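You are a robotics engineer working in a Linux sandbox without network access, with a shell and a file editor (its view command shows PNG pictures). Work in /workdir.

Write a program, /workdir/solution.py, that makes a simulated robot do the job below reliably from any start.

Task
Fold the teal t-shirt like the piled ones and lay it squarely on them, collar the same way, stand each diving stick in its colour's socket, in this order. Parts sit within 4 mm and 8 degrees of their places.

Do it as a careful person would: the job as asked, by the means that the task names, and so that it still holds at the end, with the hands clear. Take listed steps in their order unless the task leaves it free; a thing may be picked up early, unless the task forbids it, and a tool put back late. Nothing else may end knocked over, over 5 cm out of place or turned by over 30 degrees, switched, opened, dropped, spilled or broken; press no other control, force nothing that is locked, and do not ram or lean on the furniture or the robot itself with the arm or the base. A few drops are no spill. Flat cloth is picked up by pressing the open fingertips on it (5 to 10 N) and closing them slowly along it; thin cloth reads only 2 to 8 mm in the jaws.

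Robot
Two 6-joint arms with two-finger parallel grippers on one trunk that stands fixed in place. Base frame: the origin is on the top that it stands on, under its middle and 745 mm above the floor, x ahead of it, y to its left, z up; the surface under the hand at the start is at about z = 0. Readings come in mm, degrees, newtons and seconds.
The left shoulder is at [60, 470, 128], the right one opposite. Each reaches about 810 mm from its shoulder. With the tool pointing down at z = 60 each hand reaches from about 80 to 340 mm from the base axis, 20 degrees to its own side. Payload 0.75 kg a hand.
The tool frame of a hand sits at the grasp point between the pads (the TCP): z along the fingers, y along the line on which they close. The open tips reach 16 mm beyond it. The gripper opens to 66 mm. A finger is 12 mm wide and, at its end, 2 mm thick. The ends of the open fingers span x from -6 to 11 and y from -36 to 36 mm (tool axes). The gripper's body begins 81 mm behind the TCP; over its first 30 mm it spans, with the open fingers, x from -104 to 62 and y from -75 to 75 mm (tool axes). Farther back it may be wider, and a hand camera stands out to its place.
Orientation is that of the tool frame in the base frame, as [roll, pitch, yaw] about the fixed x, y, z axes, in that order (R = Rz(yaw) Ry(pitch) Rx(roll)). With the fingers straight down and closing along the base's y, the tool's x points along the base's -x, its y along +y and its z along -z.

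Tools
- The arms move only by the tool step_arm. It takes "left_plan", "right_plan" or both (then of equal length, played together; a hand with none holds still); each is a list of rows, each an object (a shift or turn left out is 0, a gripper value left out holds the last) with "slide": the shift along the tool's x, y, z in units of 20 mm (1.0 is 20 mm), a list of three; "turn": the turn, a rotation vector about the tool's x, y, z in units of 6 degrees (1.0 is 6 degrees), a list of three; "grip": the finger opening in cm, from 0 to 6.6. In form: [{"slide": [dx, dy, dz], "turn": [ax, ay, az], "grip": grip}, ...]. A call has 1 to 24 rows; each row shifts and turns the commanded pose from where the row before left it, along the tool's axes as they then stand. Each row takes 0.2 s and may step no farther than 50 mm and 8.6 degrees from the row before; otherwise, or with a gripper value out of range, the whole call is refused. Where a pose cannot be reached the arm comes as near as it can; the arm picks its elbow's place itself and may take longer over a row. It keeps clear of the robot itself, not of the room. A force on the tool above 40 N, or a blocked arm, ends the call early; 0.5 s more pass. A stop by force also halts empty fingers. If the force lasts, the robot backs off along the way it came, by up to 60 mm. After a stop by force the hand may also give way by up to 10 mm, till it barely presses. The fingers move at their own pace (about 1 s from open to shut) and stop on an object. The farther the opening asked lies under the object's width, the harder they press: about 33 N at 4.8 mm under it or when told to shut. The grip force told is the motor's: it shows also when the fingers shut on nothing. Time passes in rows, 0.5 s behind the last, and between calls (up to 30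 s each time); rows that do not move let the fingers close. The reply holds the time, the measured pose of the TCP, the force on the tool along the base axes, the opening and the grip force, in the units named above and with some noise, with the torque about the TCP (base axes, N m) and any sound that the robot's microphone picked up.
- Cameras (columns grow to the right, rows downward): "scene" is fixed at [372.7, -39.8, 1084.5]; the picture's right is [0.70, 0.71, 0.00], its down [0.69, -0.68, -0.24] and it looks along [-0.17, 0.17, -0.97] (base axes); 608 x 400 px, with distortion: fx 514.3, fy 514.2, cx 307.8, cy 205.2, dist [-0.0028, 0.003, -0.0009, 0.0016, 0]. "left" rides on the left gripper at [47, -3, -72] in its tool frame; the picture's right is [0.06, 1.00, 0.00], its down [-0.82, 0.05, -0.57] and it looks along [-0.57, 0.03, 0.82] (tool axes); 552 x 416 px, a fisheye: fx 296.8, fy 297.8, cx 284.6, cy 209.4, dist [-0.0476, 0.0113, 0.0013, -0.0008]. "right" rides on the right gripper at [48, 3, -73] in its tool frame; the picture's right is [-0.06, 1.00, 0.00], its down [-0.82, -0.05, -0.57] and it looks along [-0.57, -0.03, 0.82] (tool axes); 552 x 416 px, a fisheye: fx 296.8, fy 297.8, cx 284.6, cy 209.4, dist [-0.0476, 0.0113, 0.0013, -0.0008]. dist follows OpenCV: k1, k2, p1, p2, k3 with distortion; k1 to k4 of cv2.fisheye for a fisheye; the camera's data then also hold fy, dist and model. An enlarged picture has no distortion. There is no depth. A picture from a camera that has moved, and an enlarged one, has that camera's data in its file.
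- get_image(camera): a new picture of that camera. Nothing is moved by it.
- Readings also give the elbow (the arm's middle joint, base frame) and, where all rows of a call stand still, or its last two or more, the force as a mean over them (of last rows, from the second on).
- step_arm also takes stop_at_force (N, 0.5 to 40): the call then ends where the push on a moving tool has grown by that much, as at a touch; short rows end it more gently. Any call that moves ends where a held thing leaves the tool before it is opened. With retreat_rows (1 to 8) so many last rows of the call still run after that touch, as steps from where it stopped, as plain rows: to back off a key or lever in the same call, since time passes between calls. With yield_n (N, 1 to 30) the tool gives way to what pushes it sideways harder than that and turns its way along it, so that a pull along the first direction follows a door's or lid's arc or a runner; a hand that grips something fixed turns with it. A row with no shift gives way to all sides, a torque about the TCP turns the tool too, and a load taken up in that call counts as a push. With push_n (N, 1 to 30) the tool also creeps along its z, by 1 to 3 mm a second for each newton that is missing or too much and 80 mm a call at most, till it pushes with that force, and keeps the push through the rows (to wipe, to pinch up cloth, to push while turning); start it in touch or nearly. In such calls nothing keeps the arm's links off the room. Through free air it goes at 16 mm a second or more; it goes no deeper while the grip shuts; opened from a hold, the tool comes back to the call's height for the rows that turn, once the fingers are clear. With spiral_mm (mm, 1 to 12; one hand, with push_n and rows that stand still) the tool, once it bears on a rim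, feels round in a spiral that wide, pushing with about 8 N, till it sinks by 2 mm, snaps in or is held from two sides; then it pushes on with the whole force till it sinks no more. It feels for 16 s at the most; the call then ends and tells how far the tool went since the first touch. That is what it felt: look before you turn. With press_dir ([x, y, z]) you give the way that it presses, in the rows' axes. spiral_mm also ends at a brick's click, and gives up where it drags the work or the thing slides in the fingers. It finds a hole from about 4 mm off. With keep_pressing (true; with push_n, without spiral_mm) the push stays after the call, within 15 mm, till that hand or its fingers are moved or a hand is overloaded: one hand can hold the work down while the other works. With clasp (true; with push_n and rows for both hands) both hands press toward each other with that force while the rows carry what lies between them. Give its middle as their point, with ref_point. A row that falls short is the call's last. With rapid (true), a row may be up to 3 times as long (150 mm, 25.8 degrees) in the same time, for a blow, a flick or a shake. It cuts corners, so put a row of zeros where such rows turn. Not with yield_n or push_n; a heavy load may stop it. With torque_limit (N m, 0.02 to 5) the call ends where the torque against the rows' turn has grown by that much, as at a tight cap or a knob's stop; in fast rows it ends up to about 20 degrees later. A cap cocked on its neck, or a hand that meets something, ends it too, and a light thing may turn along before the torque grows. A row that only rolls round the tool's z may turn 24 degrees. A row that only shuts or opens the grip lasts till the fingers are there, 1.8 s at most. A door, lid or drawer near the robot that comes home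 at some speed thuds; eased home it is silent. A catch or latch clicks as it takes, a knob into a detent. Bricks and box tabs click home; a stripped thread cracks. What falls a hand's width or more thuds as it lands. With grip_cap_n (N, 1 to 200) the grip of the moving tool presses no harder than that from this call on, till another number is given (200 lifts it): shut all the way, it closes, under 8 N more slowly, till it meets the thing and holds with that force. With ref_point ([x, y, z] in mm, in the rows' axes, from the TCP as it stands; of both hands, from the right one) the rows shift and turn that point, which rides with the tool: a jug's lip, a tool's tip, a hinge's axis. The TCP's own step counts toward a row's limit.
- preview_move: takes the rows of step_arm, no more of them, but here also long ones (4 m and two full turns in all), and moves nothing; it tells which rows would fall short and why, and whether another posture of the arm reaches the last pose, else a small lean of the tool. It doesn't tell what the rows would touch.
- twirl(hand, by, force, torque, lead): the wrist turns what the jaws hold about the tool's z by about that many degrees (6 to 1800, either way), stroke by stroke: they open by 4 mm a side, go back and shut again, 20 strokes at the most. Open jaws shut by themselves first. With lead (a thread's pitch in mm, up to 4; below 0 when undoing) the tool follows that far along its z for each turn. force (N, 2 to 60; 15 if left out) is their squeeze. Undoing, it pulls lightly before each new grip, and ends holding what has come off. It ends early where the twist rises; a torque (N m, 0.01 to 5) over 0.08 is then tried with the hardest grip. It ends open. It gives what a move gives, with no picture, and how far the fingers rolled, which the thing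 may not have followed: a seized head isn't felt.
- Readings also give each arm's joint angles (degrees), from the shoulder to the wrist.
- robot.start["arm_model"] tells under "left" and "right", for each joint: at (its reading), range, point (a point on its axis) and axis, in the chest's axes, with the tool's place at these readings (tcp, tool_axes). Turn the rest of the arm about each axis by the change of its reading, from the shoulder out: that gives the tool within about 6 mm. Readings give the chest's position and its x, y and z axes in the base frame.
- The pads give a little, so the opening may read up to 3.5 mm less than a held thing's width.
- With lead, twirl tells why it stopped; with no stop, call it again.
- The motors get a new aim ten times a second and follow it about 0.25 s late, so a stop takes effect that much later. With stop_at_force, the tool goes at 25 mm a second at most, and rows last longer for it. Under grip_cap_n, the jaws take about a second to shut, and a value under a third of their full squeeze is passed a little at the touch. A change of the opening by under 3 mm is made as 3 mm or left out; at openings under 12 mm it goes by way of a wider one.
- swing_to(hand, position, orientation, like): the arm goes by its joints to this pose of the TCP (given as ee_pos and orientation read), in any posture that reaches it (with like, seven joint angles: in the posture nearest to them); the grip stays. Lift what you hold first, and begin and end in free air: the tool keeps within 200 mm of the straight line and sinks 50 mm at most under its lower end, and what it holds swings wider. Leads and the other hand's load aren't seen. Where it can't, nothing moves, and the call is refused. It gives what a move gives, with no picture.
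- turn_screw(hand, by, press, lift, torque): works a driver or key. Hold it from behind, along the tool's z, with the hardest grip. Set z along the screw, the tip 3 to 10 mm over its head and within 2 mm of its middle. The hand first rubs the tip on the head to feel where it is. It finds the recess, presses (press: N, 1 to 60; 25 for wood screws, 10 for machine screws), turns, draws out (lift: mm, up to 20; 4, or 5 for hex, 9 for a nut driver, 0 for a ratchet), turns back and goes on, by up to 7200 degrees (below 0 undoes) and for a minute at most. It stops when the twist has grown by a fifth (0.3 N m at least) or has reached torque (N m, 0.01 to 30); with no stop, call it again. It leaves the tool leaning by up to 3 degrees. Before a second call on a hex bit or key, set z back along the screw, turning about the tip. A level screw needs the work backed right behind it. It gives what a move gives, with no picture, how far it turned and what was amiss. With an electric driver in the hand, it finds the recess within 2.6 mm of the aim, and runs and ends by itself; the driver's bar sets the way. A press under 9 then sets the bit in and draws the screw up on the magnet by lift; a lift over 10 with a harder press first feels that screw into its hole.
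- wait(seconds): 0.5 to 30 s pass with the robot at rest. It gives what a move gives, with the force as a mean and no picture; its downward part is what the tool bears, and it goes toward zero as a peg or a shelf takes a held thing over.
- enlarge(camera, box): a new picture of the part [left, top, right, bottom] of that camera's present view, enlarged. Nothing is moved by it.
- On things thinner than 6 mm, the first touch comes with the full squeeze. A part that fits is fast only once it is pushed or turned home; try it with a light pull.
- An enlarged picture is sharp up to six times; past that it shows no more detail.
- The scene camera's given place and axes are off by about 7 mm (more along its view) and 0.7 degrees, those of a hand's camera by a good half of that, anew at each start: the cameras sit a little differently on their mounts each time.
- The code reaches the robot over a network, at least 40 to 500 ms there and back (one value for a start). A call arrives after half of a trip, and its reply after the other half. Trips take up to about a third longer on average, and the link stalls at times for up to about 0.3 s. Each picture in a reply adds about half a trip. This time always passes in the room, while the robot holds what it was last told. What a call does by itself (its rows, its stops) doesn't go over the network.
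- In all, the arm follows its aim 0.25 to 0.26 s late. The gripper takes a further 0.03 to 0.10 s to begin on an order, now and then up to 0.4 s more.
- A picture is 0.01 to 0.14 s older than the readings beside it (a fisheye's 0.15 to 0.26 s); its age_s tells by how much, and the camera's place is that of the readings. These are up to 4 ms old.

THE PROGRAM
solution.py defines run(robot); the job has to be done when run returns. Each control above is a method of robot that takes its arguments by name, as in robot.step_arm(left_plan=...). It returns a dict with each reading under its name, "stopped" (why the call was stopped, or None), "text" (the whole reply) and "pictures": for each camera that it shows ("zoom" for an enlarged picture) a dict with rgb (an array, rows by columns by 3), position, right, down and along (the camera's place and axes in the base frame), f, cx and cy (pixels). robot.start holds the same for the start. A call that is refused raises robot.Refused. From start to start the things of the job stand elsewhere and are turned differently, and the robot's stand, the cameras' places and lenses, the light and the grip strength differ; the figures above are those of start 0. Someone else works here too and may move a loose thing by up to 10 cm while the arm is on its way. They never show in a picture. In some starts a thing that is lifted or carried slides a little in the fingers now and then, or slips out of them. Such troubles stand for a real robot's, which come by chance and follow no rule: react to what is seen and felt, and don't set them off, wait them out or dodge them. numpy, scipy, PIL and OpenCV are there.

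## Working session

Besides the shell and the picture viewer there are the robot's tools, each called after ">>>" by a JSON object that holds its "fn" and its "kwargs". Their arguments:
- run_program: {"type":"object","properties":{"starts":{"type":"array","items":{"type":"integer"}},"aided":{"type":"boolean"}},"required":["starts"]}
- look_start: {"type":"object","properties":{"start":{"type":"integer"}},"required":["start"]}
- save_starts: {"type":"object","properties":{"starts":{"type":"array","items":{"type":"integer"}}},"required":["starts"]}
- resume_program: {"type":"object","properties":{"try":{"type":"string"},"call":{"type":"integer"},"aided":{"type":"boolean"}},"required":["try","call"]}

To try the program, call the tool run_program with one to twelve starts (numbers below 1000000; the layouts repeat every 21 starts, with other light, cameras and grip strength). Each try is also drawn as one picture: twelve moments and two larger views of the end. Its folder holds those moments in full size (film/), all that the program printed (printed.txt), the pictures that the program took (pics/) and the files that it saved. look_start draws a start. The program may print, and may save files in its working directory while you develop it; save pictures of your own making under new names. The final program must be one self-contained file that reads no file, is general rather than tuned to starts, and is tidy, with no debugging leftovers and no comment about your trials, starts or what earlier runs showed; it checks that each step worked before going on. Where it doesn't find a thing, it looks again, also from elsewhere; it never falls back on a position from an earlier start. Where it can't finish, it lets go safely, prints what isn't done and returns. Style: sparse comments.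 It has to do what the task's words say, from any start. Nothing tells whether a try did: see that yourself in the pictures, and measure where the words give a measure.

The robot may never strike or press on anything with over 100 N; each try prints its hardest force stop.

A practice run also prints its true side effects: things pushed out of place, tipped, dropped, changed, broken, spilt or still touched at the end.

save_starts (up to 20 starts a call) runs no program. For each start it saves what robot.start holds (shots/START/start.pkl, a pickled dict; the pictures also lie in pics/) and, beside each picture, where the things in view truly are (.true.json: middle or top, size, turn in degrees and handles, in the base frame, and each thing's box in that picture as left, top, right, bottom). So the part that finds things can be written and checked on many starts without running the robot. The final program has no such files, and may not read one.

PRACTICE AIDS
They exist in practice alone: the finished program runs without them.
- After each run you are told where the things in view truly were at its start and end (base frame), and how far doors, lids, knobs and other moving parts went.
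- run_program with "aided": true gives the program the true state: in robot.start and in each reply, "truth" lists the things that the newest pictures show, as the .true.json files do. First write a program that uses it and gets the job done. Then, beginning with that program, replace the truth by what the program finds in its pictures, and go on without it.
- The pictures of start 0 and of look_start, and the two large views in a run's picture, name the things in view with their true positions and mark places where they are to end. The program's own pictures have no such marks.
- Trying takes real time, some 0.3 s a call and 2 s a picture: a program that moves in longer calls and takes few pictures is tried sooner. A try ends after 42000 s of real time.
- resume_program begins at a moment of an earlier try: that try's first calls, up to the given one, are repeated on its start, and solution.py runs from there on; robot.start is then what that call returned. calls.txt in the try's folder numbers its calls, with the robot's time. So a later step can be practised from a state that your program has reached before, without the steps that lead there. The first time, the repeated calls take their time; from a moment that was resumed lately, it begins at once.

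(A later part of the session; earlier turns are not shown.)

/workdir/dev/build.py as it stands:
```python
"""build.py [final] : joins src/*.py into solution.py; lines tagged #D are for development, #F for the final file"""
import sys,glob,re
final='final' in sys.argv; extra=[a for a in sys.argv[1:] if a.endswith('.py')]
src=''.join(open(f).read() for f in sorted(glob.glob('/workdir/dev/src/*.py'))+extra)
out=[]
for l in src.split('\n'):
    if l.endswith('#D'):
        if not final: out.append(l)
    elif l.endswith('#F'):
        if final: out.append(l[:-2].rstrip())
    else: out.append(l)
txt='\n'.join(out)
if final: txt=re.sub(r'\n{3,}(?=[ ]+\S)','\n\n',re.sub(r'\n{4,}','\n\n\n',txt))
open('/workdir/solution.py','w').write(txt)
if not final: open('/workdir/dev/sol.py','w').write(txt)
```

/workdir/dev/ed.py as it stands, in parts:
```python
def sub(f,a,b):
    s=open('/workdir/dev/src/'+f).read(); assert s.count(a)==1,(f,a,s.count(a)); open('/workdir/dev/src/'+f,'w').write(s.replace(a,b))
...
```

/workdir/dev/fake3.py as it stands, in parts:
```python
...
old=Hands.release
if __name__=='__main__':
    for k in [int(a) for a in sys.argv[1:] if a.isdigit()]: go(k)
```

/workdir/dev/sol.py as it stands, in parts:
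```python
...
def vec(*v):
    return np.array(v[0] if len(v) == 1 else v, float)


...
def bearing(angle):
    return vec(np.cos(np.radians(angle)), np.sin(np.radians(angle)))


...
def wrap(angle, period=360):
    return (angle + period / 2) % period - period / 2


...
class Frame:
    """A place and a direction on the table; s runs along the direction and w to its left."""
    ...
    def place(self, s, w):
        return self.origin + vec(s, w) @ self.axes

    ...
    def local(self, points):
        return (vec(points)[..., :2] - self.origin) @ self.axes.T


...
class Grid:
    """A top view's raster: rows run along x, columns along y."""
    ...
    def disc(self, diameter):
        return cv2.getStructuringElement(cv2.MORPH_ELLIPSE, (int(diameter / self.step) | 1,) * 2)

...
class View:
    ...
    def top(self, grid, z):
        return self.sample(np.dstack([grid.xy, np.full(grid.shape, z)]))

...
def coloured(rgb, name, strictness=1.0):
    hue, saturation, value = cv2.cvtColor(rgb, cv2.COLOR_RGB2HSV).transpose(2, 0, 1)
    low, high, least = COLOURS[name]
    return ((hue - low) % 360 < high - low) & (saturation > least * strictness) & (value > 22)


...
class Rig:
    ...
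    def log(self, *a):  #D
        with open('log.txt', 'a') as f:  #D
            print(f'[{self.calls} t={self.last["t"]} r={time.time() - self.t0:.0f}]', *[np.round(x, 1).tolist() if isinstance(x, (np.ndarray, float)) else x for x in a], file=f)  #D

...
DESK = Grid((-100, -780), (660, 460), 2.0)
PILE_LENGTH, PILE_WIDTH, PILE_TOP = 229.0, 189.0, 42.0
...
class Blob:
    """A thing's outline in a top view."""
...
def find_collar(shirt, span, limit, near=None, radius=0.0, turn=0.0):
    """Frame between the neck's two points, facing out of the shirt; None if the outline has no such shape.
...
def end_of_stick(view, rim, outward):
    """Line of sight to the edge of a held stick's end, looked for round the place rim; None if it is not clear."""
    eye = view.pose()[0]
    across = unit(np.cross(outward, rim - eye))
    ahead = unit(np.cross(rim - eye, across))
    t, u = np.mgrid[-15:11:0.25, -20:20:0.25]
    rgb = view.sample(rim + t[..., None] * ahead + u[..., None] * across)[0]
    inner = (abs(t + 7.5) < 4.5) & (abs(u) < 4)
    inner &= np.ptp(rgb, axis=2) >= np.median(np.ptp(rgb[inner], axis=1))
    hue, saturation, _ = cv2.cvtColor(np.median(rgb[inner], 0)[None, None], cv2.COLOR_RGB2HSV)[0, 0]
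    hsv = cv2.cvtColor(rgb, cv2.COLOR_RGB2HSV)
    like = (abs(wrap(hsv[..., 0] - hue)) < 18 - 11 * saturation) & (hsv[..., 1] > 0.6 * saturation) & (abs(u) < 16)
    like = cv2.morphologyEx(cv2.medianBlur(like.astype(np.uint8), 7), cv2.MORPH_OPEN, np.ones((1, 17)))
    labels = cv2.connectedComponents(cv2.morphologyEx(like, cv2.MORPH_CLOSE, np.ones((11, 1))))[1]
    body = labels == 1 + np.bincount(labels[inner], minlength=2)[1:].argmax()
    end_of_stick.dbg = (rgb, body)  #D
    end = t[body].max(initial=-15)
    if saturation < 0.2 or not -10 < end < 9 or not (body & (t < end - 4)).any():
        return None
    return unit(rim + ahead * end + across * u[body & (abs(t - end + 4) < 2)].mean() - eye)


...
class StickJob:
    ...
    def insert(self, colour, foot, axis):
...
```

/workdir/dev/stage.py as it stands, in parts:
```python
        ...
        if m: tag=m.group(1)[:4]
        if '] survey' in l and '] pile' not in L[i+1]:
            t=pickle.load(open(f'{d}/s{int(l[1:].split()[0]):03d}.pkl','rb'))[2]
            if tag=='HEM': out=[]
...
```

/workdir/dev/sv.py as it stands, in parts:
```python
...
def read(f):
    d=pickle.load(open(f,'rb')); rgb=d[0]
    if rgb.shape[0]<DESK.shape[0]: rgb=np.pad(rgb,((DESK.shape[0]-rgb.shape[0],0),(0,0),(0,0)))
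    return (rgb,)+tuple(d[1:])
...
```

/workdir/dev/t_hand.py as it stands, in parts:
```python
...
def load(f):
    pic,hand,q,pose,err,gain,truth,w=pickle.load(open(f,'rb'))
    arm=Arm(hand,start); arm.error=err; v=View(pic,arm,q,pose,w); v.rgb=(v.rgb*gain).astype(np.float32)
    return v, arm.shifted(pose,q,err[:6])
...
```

View /tmp/p.png

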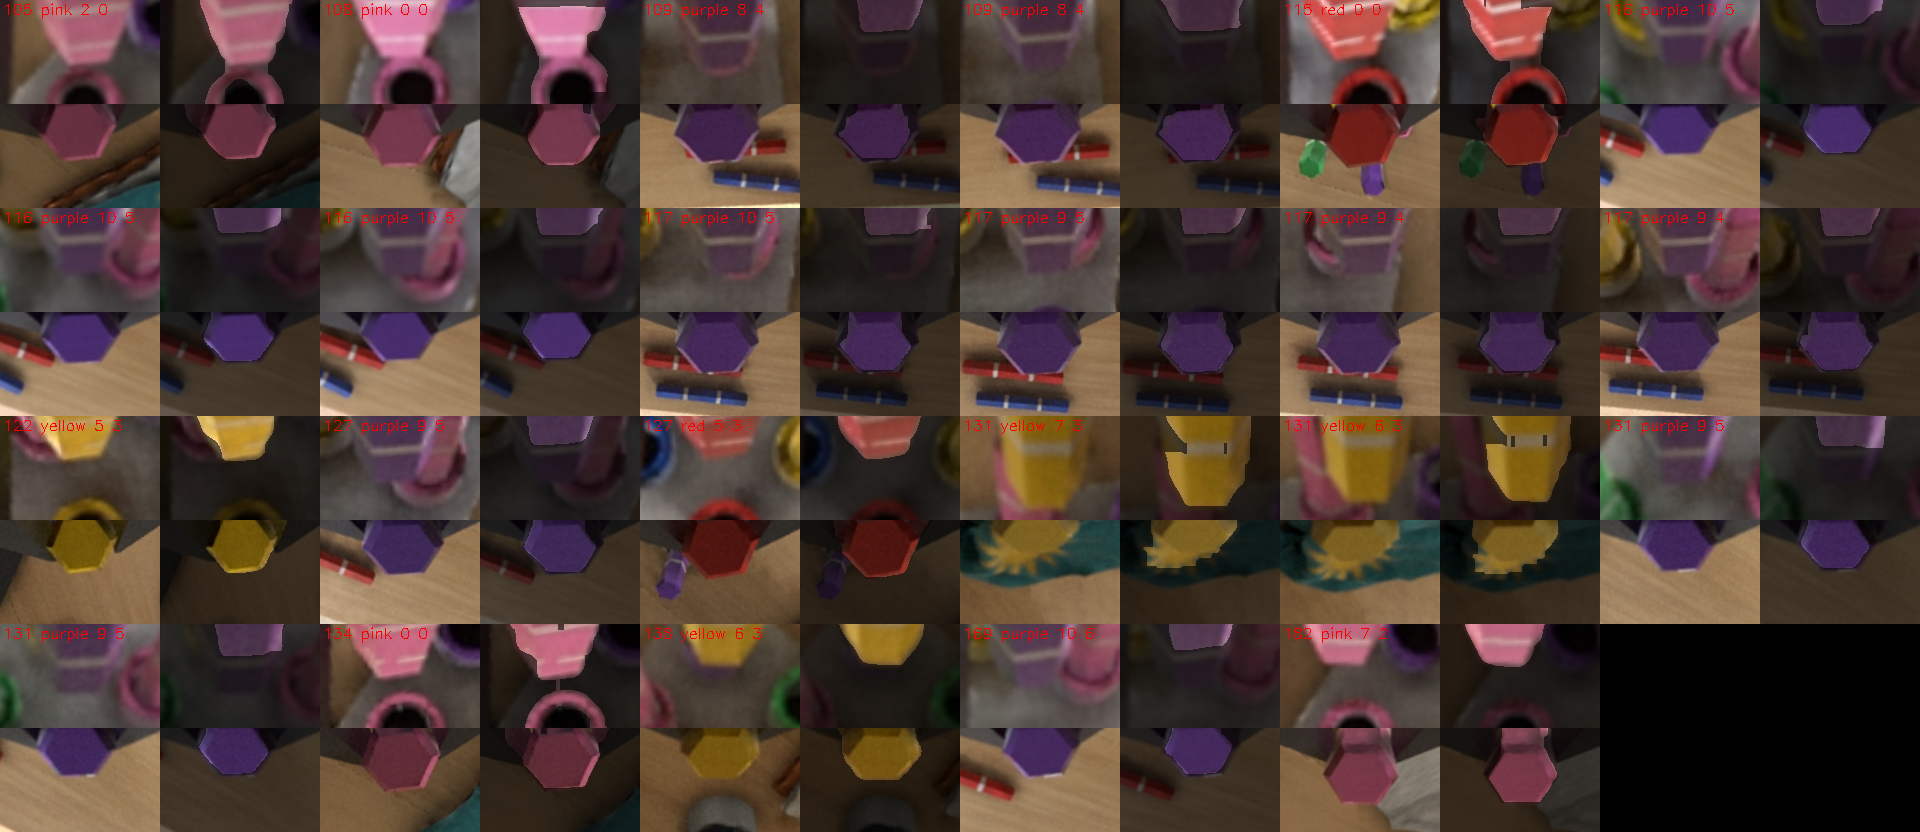

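```bash
cd /workdir/dev; cat ed.py; python - <<'EOF'
from ed import *
sub(F,"""    labels = cv2.connectedComponents(cv2.morphologyEx(like, cv2.MORPH_CLOSE, np.ones((11, 1))))[1]
""","""    over_band, over_specks = (cv2.morphologyEx(like, cv2.MORPH_CLOSE, np.ones((n, 1))) for n in (25, 9))
    labels = cv2.connectedComponents(np.where(t < -1, over_band, over_specks))[1]
""")
EOF
python build.py; v=1 python t_hand.py 016 018 022 | cut -c1-120 | tail -40
```

```text
def sub(f,a,b):
    s=open('/workdir/dev/src/'+f).read(); assert s.count(a)==1,(f,a,s.count(a)); open('/workdir/dev/src/'+f,'w').write(s.replace(a,b))
def cut(f,a,b,new):
    s=open('/workdir/dev/src/'+f).read(); i=s.index(a); j=s.index(b,i) if b else len(s); open('/workdir/dev/src/'+f,'w').write(s[:i]+new+s[j:])
A,B,C,D,E,F,Z='a_core.py b_marks.py c_sight.py d_cloth.py e_shirt.py f_sticks.py z_main.py'.split()
105 pink 45 [-0.2  0.2 -1.8] 0.5 [False, True] old [-0.2, 0.2, -1.8] 0.5 [False, True]
105 yellow 65 [1.2 4.6 6.7] 3.2 [True, True] old [1.3, 5.5, 6.2] 3.6 [True, True]
105 yellow 65 [1.7 3.4 5.2] 2.3 [True, True] old [1.8, 4.3, 4.9] 2.8 [True, True]
108 pink 45 [ 0.1 -0.2  0. ] 0.1 [False, True] old [0.1, -0.2, -0.9] 0.3 [False, True]
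109 pink 45 [-4.5 -2.4 -0.5] 2.7 [True, True] old [-3.8, -2.1, -0.6] 2.3 [True, True]
109 green 65 [ 2.3  1.9 -4.7] 1.5 [True, True] old [2.4, 1.9, -3.5] 1.6 [True, True]
112 yellow 55 [-4.7 -3.2 -1.3] 3.1 [True, True] old [-4.3, -2.8, -1.0] 2.7 [True, True]
115 red 45 [ 0.  -0.1  0. ] 0.0 [False, True] old [0.0, -0.1, 0.0] 0.1 [False, True]
116 green 55 [-0.7 -4.4 -3. ] 2.7 [True, True] old [-0.7, -3.0, -3.7] 2.1 [True, True]
122 yellow 45 [-1.6 -3.9 -1.9] 2.6 [True, True] old [-1.8, -4.0, -0.5] 2.3 [True, True]
122 blue 45 [-2.   4.4 -2. ] 2.9 [True, True] old [-1.5, 3.0, -2.1] 2.2 [True, True]
127 red 45 [-3.1 -3.4 -0.9] 2.5 [True, True] old [-1.9, -2.1, -0.7] 1.6 [True, True]
128 purple 55 [ 0.2 -1.1  5.9] 0.8 [True, True] old [3.1, -0.7, 5.8] 1.0 [True, True]
131 yellow 75 [-0.1  6.6 -2.6] 3.1 [True, True] old [-0.2, 6.3, 0.9] 3.1 [True, True]
131 yellow 75 [-0.5  6.7 -3.3] 3.1 [True, True] old [-0.5, 6.4, 0.3] 3.1 [True, True]
131 yellow 75 [ 0.8  7.9 -1.3] 3.9 [True, True] old [0.7, 7.4, 1.7] 3.8 [True, True]
131 yellow 75 [ 1.1  7.1 -1.2] 3.6 [True, True] old [1.1, 6.8, 2.6] 3.6 [True, True]
131 yellow 75 [-0.3  6.3 -1.2] 3.0 [True, True] old [-0.3, 6.2, 0.6] 3.0 [True, True]
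131 purple 55 [ 8.2  2.7 -3.2] 4.7 [True, True] old [8.2, 2.6, -1.2] 4.5 [True, True]
134 red 45 [-0.   0.   0.9] 0.2 [False, True] old [-0.0, 0.0, 0.6] 0.1 [False, True]
138 yellow 65 [-5.1 -3.1 -2.2] 3.2 [True, True] old [-4.5, -2.6, -1.4] 2.8 [True, True]
142 blue 45 [ 1.2 -4.1  3.6] 1.2 [True, True] old [1.3, -2.9, 3.0] 0.8 [True, True]
144 red 45 [-0.  -0.   1.2] 0.2 [False, True] old [0.0, -0.0, 1.2] 0.3 [False, True]
169 red 45 [-0.2  0.3 -2. ] 0.6 [False, True] old [-0.3, 0.3, -1.4] 0.5 [False, True]
182 pink 45 [-1.7 -5.2  4.2] 2.0 [True, True] old [-0.7, -4.6, 3.3] 1.8 [True, True]
182 red 45 [ 0.1 -0.2 -0.3] 0.2 [False, True] old [0.1, -0.2, -0.3] 0.2 [False, True]
230 bad 26
```

```bash
cd /workdir/dev; cat > t_chk2.py <<'EOF'
import re,glob,sys
sys.argv=sys.argv[:1]
from t_hand import *
SOCK = {'purple': (-50, -25), 'green': (-50, 25), 'pink': (0, -25), 'yellow': (0, 25), 'blue': (50, -25), 'red': (50, 25)}
ims=[]
for run in ('016','018','022'):
  for d in sorted(glob.glob(f'/workdir/runs/{run}_start*')):
    for l in open(d+'/log.txt'):
        m=re.search(r'\[(\d+) .*\] check (\w+) ([\d.]+)',l)
        if m and float(m[3])<99:
            f=d+f'/v{int(m[1]):03d}.pkl'; v,_=load(f); T=pickle.load(open(f,'rb'))[6]; h=vec(T['diving stick stand']['centre'][:2])+SOCK[m[2]]
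            grid=Grid(h-14,h+14,1); rgb=v.top(grid,126)[0]; disc=grid.disc(10)
            print(d[-3:],m[2],m[3],T[m[2]+' diving stick']['centre'],[round(float(cv2.filter2D(coloured(rgb,m[2],s).astype(np.float32),-1,disc/disc.sum())[5:-5,5:-5].max()),2) for s in (.75,.6,.45)])
            ims.append(cv2.resize(np.clip(rgb,0,255).astype(np.uint8)[...,::-1],(120,120)))
cv2.imwrite('/tmp/p.png',np.hstack(ims))
EOF
python t_chk2.py; sed -n '/plan green/,/plan purple/p' ../runs/018_start138/log.txt | cut -c1-150 | grep -vE "high|over|there|touch|lifted" | head -40
```

```text
0 bad 0
138 green 64.0 [226.0, 230.0, 14.0] [0.65, 0.67, 0.73]
138 green 56.2 [226.0, 230.0, 14.0] [0.55, 0.65, 0.71]
138 green 65.2 [226.0, 230.0, 14.0] [0.64, 0.65, 0.69]
142 green 74.2 [256.0, 268.0, 66.0] [0.53, 0.54, 0.54]
142 green 68.5 [256.0, 268.0, 66.0] [0.48, 0.48, 0.48]
142 green 62.9 [256.0, 268.0, 66.0] [0.4, 0.44, 0.46]
[208 t=405.5 r=4322] plan green [-33, -5, 15, 13]
[214 t=415.4 r=4352] shut l:[377, 62, 5] F[-8, 7, 8] w17.4 g32.9 
[218 t=422.4 r=4389]   in hand [-0.2, 1.1, -4.6] 0.7 [True, True]
[218 t=422.4 r=4389]   mouth [0.2, 4.3] 0.77282375
[223 t=427.8 r=4412]   low off [-0.8, 0.5, 6.4] TRUE [-2.0, -1.0] 10.0 tilt 1 cam [-0.8, -0.7]
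[224 t=430.8 r=4425]   pressed 32.2 xy [243.2, 261.5] [-0.9, -1.5, 10.3] 17.4
[225 t=433.3 r=4437]   pressed 32.1 xy [243.5, 261.6] [-0.6, 0.4, 8.5] 17.4
[226 t=450.4 r=4516]   spiral 1] right_wrist_torque: [-0.03, -0.03, 0.01] right_width: 65.7 right_grasp_force: 0.1 right_joint angles: [-39.6, -25.6, 
[227 t=452.8 r=4528]   pressed 30.6 xy [248.7, 262.2] [-0.4, 11.1, 9.8] 15.3
[228 t=455.3 r=4541]   pressed 30.6 xy [248.4, 261.9] [0.1, 12.0, 8.2] 15.6
[233 t=459.8 r=4564]   low off [0.4, 1.0, 8.9] TRUE [-5.0, -2.0] 10.0 tilt 4 cam [-0.8, -0.6]
[234 t=462.8 r=4575]   pressed 33.9 xy [244.7, 260.5] [-0.5, -1.1, 7.3] 15.3
[235 t=465.3 r=4587]   pressed 33.9 xy [245.3, 260.8] [-0.7, 0.0, 6.5] 15.3
[236 t=479.5 r=4650] STOP l:[248, 252, 98] F[-1, 3, -1] w15.3 g33.2 stopped in row 4 (left hand): it sank and bears again, or is held from two sides; 
[236 t=479.5 r=4650]   spiral -25.6, 0.0, 106.2, 0.0, 100.8, -1.9] right_elbow: [2.1, -421.8, 424.1] left joints allow a turn about the tool's z of: [
[237 t=482.0 r=4661]   pressed 2.7 xy [247.7, 249.7] [-2.0, 5.2, 8.6] 15.3
[241 t=488.8 r=4687] plan purple [12, 16, 2, -4]
```

```bash
cd /workdir/dev; cat > top.py <<'EOF'
"""top.py OUT RUN[:starts].. : every judged result in the pile's frame, with measures"""
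import sys,glob,re,pickle,ast; sys.path.insert(0,'/workdir/dev')
from sol import *
def results(run):
    for d in sorted(glob.glob(f'/workdir/runs/{run}_start*')):
        L=open(d+'/log.txt').read().splitlines(); n=0
        for l in L:
            m=re.search(r'\] pile (\[.*?\]) (\S+) (\S+)',l)
            if m: c,a,ln=vec(ast.literal_eval(m[1])),float(m[2]),float(m[3]); pile=Frame(c+bearing(a)*(ln/2+5-PILE_LENGTH),a)
            if '] survey' in l: f=f'{d}/s{int(l[1:].split()[0]):03d}.pkl'
            if '] RESULT' in l:
                rgb,o,t,z=pickle.load(open(f,'rb')); n+=1
                yield d.split('start')[-1]+'abcdefgh'[n-1],pile,Blob(o,rgb.astype(np.float32),np.ones(DESK.shape,bool)),t
def picture(pile,b,text):
    g=np.stack(np.meshgrid(np.arange(-35,265,1.),np.arange(-150,150,1.),indexing='ij'),-1)
    px=((pile.origin+g@pile.axes-DESK.low)/2).astype(np.float32)
    im=cv2.remap(b.rgb,px[...,::-1].copy(),None,cv2.INTER_CUBIC).clip(0,255).astype(np.uint8)[...,::-1].copy()
    cv2.rectangle(im,(150-94,35),(150+94,35+229),(0,0,255),1)
    for i,s in enumerate(text): cv2.putText(im,s,(2,13+i*270//max(1,len(text)-1)),0,0.5,(0,0,255) if i==0 else (0,0,0),2 if i==0 else 1)
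    return im
if __name__=='__main__':
    ims=[]
    for run in sys.argv[2:]:
        for k,pile,b,t in results(run): ims.append(picture(pile,b,[k]))
    ims+=[ims[0]*0]*(-len(ims)%6)
    cv2.imwrite(sys.argv[1],np.vstack([np.hstack(ims[i:i+6]) for i in range(0,len(ims),6)]))
EOF
python top.py /tmp/t.png 021 022
```

```text
(no output)
```

View /tmp/t.png

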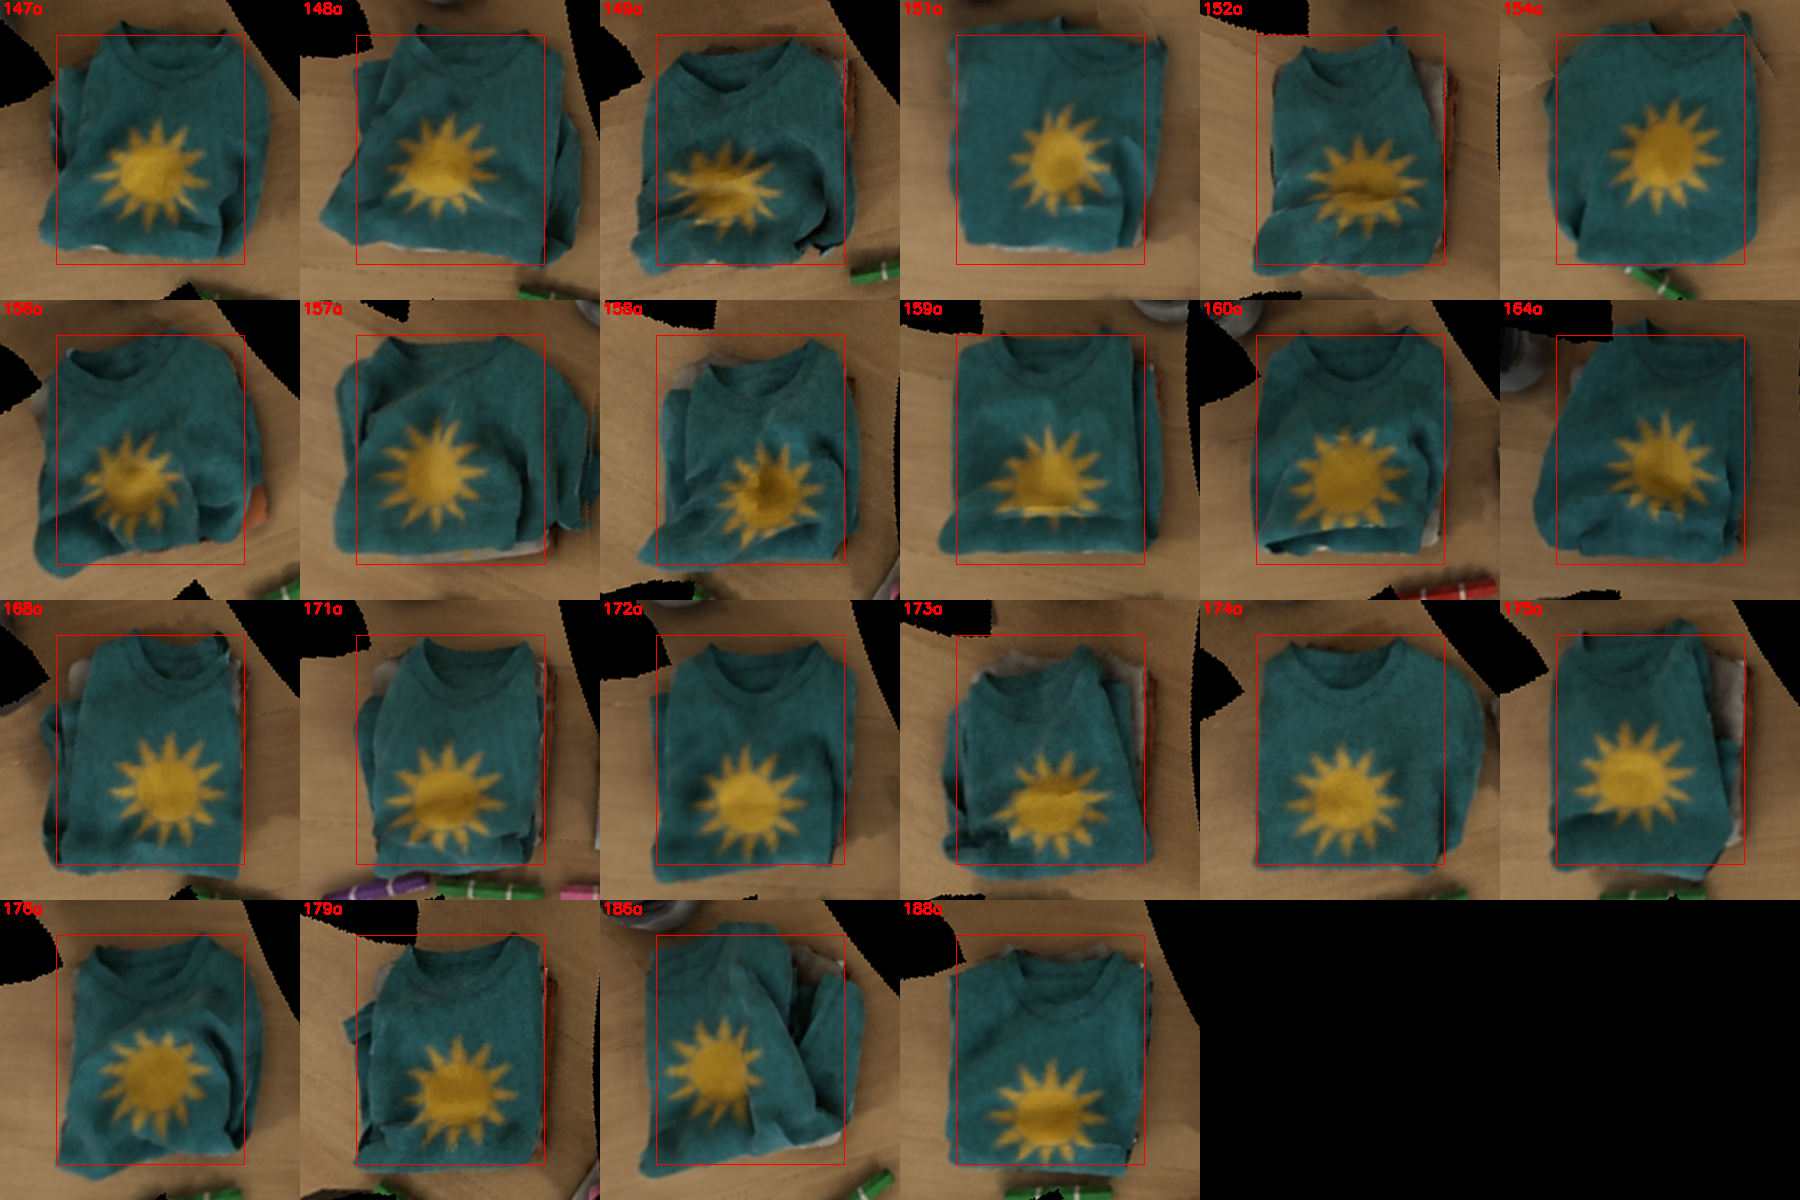

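```bash
cd /workdir/dev; cat > t_judge.py <<'EOF'
from top import *
for run in sys.argv[1:]:
  for k,pile,b,t in results(run):
    s,w=pile.local(b.outline).T; mid=(np.percentile(w,90)+np.percentile(w,10))/2
    over=vec(s.max()-229,w.max()-94.5,-s.min(),-w.min()-94.5)
    c=find_collar(b,75,9,Frame(pile.place(0,mid),pile.angle+180),55,30)
    yel=coloured(b.rgb,'yellow')&b.mask; sun=pile.local(DESK.xy[yel].mean(0))
    inner=(b.depths>8)&~(cv2.dilate(yel.astype(np.uint8),DESK.disc(14))>0)&(pile.local(DESK.xy)[...,0]>65)
    g=cv2.GaussianBlur(b.rgb[...,1],(0,0),1.0); dark=(cv2.morphologyEx(g,cv2.MORPH_CLOSE,DESK.disc(22))-g)/np.median(g[inner])
    body=[np.percentile(x,q) for x in (w[(s>30)&(s<215)&(w>0)],-w[(s>30)&(s<215)&(w<0)]) for q in (50,100)]
    print(k,'over',over.round().astype(int).tolist(),'size',int(np.ptp(s)),int(np.ptp(w)),'fill %.2f'%(b.area/np.ptp(s)/np.ptp(w)),'cover %.2f'%((b.mask&(np.abs(pile.local(DESK.xy)-(114.5,0))<(114.5,94.5)).all(2)).sum()*4/229/189),
      'collar',c and (int(pile.local(c.origin)[1]-mid),int(wrap(c.angle-pile.angle-180))),'%.1f'%find_collar.best,'sun',int(sun[1]-mid),int(yel.sum()*4),'crease',int((dark[inner]>0.2).sum()*4),'stick',int(body[1]-body[0]),int(body[3]-body[2]))
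EOF
python t_judge.py 021 022
```

```text
147a over [-7, 23, 9, 13] size 231 224 fill 0.83 cover 0.91 collar (16, 1) 4.2 sun -5 4052 crease 1884 stick 6 15
148a over [1, 33, 5, 32] size 235 254 fill 0.77 cover 0.90 collar (1, -7) 4.2 sun -20 3912 crease 1620 stick 6 36
149a over [7, 9, -7, 21] size 229 218 fill 0.81 cover 0.87 collar (-11, 11) 3.9 sun -22 3256 crease 1472 stick 12 10
151a over [-13, 19, 14, 3] size 230 211 fill 0.87 cover 0.90 collar (39, -9) 4.3 sun 2 3360 crease 1280 stick 12 7
152a over [9, -2, 4, 0] size 241 187 fill 0.78 cover 0.79 collar (-4, 15) 2.7 sun 9 4032 crease 464 stick 6 18
154a over [4, 12, 17, 9] size 250 210 fill 0.85 cover 0.96 collar (38, 3) 2.5 sun 10 4284 crease 696 stick 2 6
156a over [10, 16, 5, 19] size 244 223 fill 0.77 cover 0.87 collar (-29, 20) 3.4 sun -14 3636 crease 1540 stick 19 10
157a over [-12, 63, -3, 19] size 214 271 fill 0.81 cover 0.88 collar (-8, -1) 3.5 sun -33 3756 crease 2640 stick 36 7
158a over [5, 13, -8, 15] size 225 216 fill 0.77 cover 0.81 collar (0, 13) 3.6 sun 8 3708 crease 2600 stick 3 24
159a over [-12, 16, 4, 14] size 221 218 fill 0.87 cover 0.91 collar (-2, 2) 3.1 sun -9 3964 crease 1848 stick 7 14
160a over [-11, 5, 6, 3] size 223 197 fill 0.87 cover 0.87 collar (1, 8) 3.2 sun -3 5028 crease 1996 stick 8 7
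164a over [-3, 6, 12, 20] size 237 214 fill 0.81 cover 0.90 collar (39, -6) 4.5 sun 15 3980 crease 880 stick 2 16
168a over [12, -5, 3, 13] size 243 196 fill 0.84 cover 0.88 collar (24, -10) 3.2 sun 24 4180 crease 1208 stick 1 8
171a over [11, -1, -6, -2] size 233 186 fill 0.81 cover 0.80 collar (23, 0) 2.8 sun -7 4376 crease 860 stick 9 13
172a over [16, 9, -11, 3] size 234 201 fill 0.86 cover 0.88 collar (8, 2) 2.7 sun -5 3912 crease 1240 stick 5 5
173a over [13, 6, -14, 11] size 227 205 fill 0.78 cover 0.79 collar (-12, 16) 2.9 sun 9 4124 crease 1276 stick 19 9
174a over [8, 38, -6, -2] size 230 224 fill 0.86 cover 0.90 collar (-17, 0) 2.4 sun -23 3952 crease 816 stick 10 1
175a over [13, -8, 12, 4] size 253 184 fill 0.83 cover 0.86 collar (-10, -3) 4.1 sun -8 4280 crease 636 stick 9 1
176a over [13, 17, -1, -4] size 240 202 fill 0.79 cover 0.82 collar (-15, 2) 3.9 sun -7 4276 crease 2080 stick 6 12
179a over [6, -3, -2, 9] size 233 194 fill 0.84 cover 0.86 collar (9, 8) 2.8 sun 8 4536 crease 984 stick 0 15
186a over [10, 18, 10, 13] size 249 219 fill 0.77 cover 0.88 collar (-52, 26) 4.7 sun -34 3716 crease 2200 stick 19 2
188a over [10, 5, -18, 9] size 220 202 fill 0.89 cover 0.87 collar (16, 0) 2.6 sun 0 4164 crease 560 stick 6 5
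```

```bash
cd /workdir/dev; wc -l src/*.py
```

```text
  483 src/a_core.py
  131 src/b_marks.py
  225 src/c_sight.py
  200 src/d_cloth.py
  426 src/e_shirt.py
  337 src/f_sticks.py
   41 src/z_main.py
 1843 total
```

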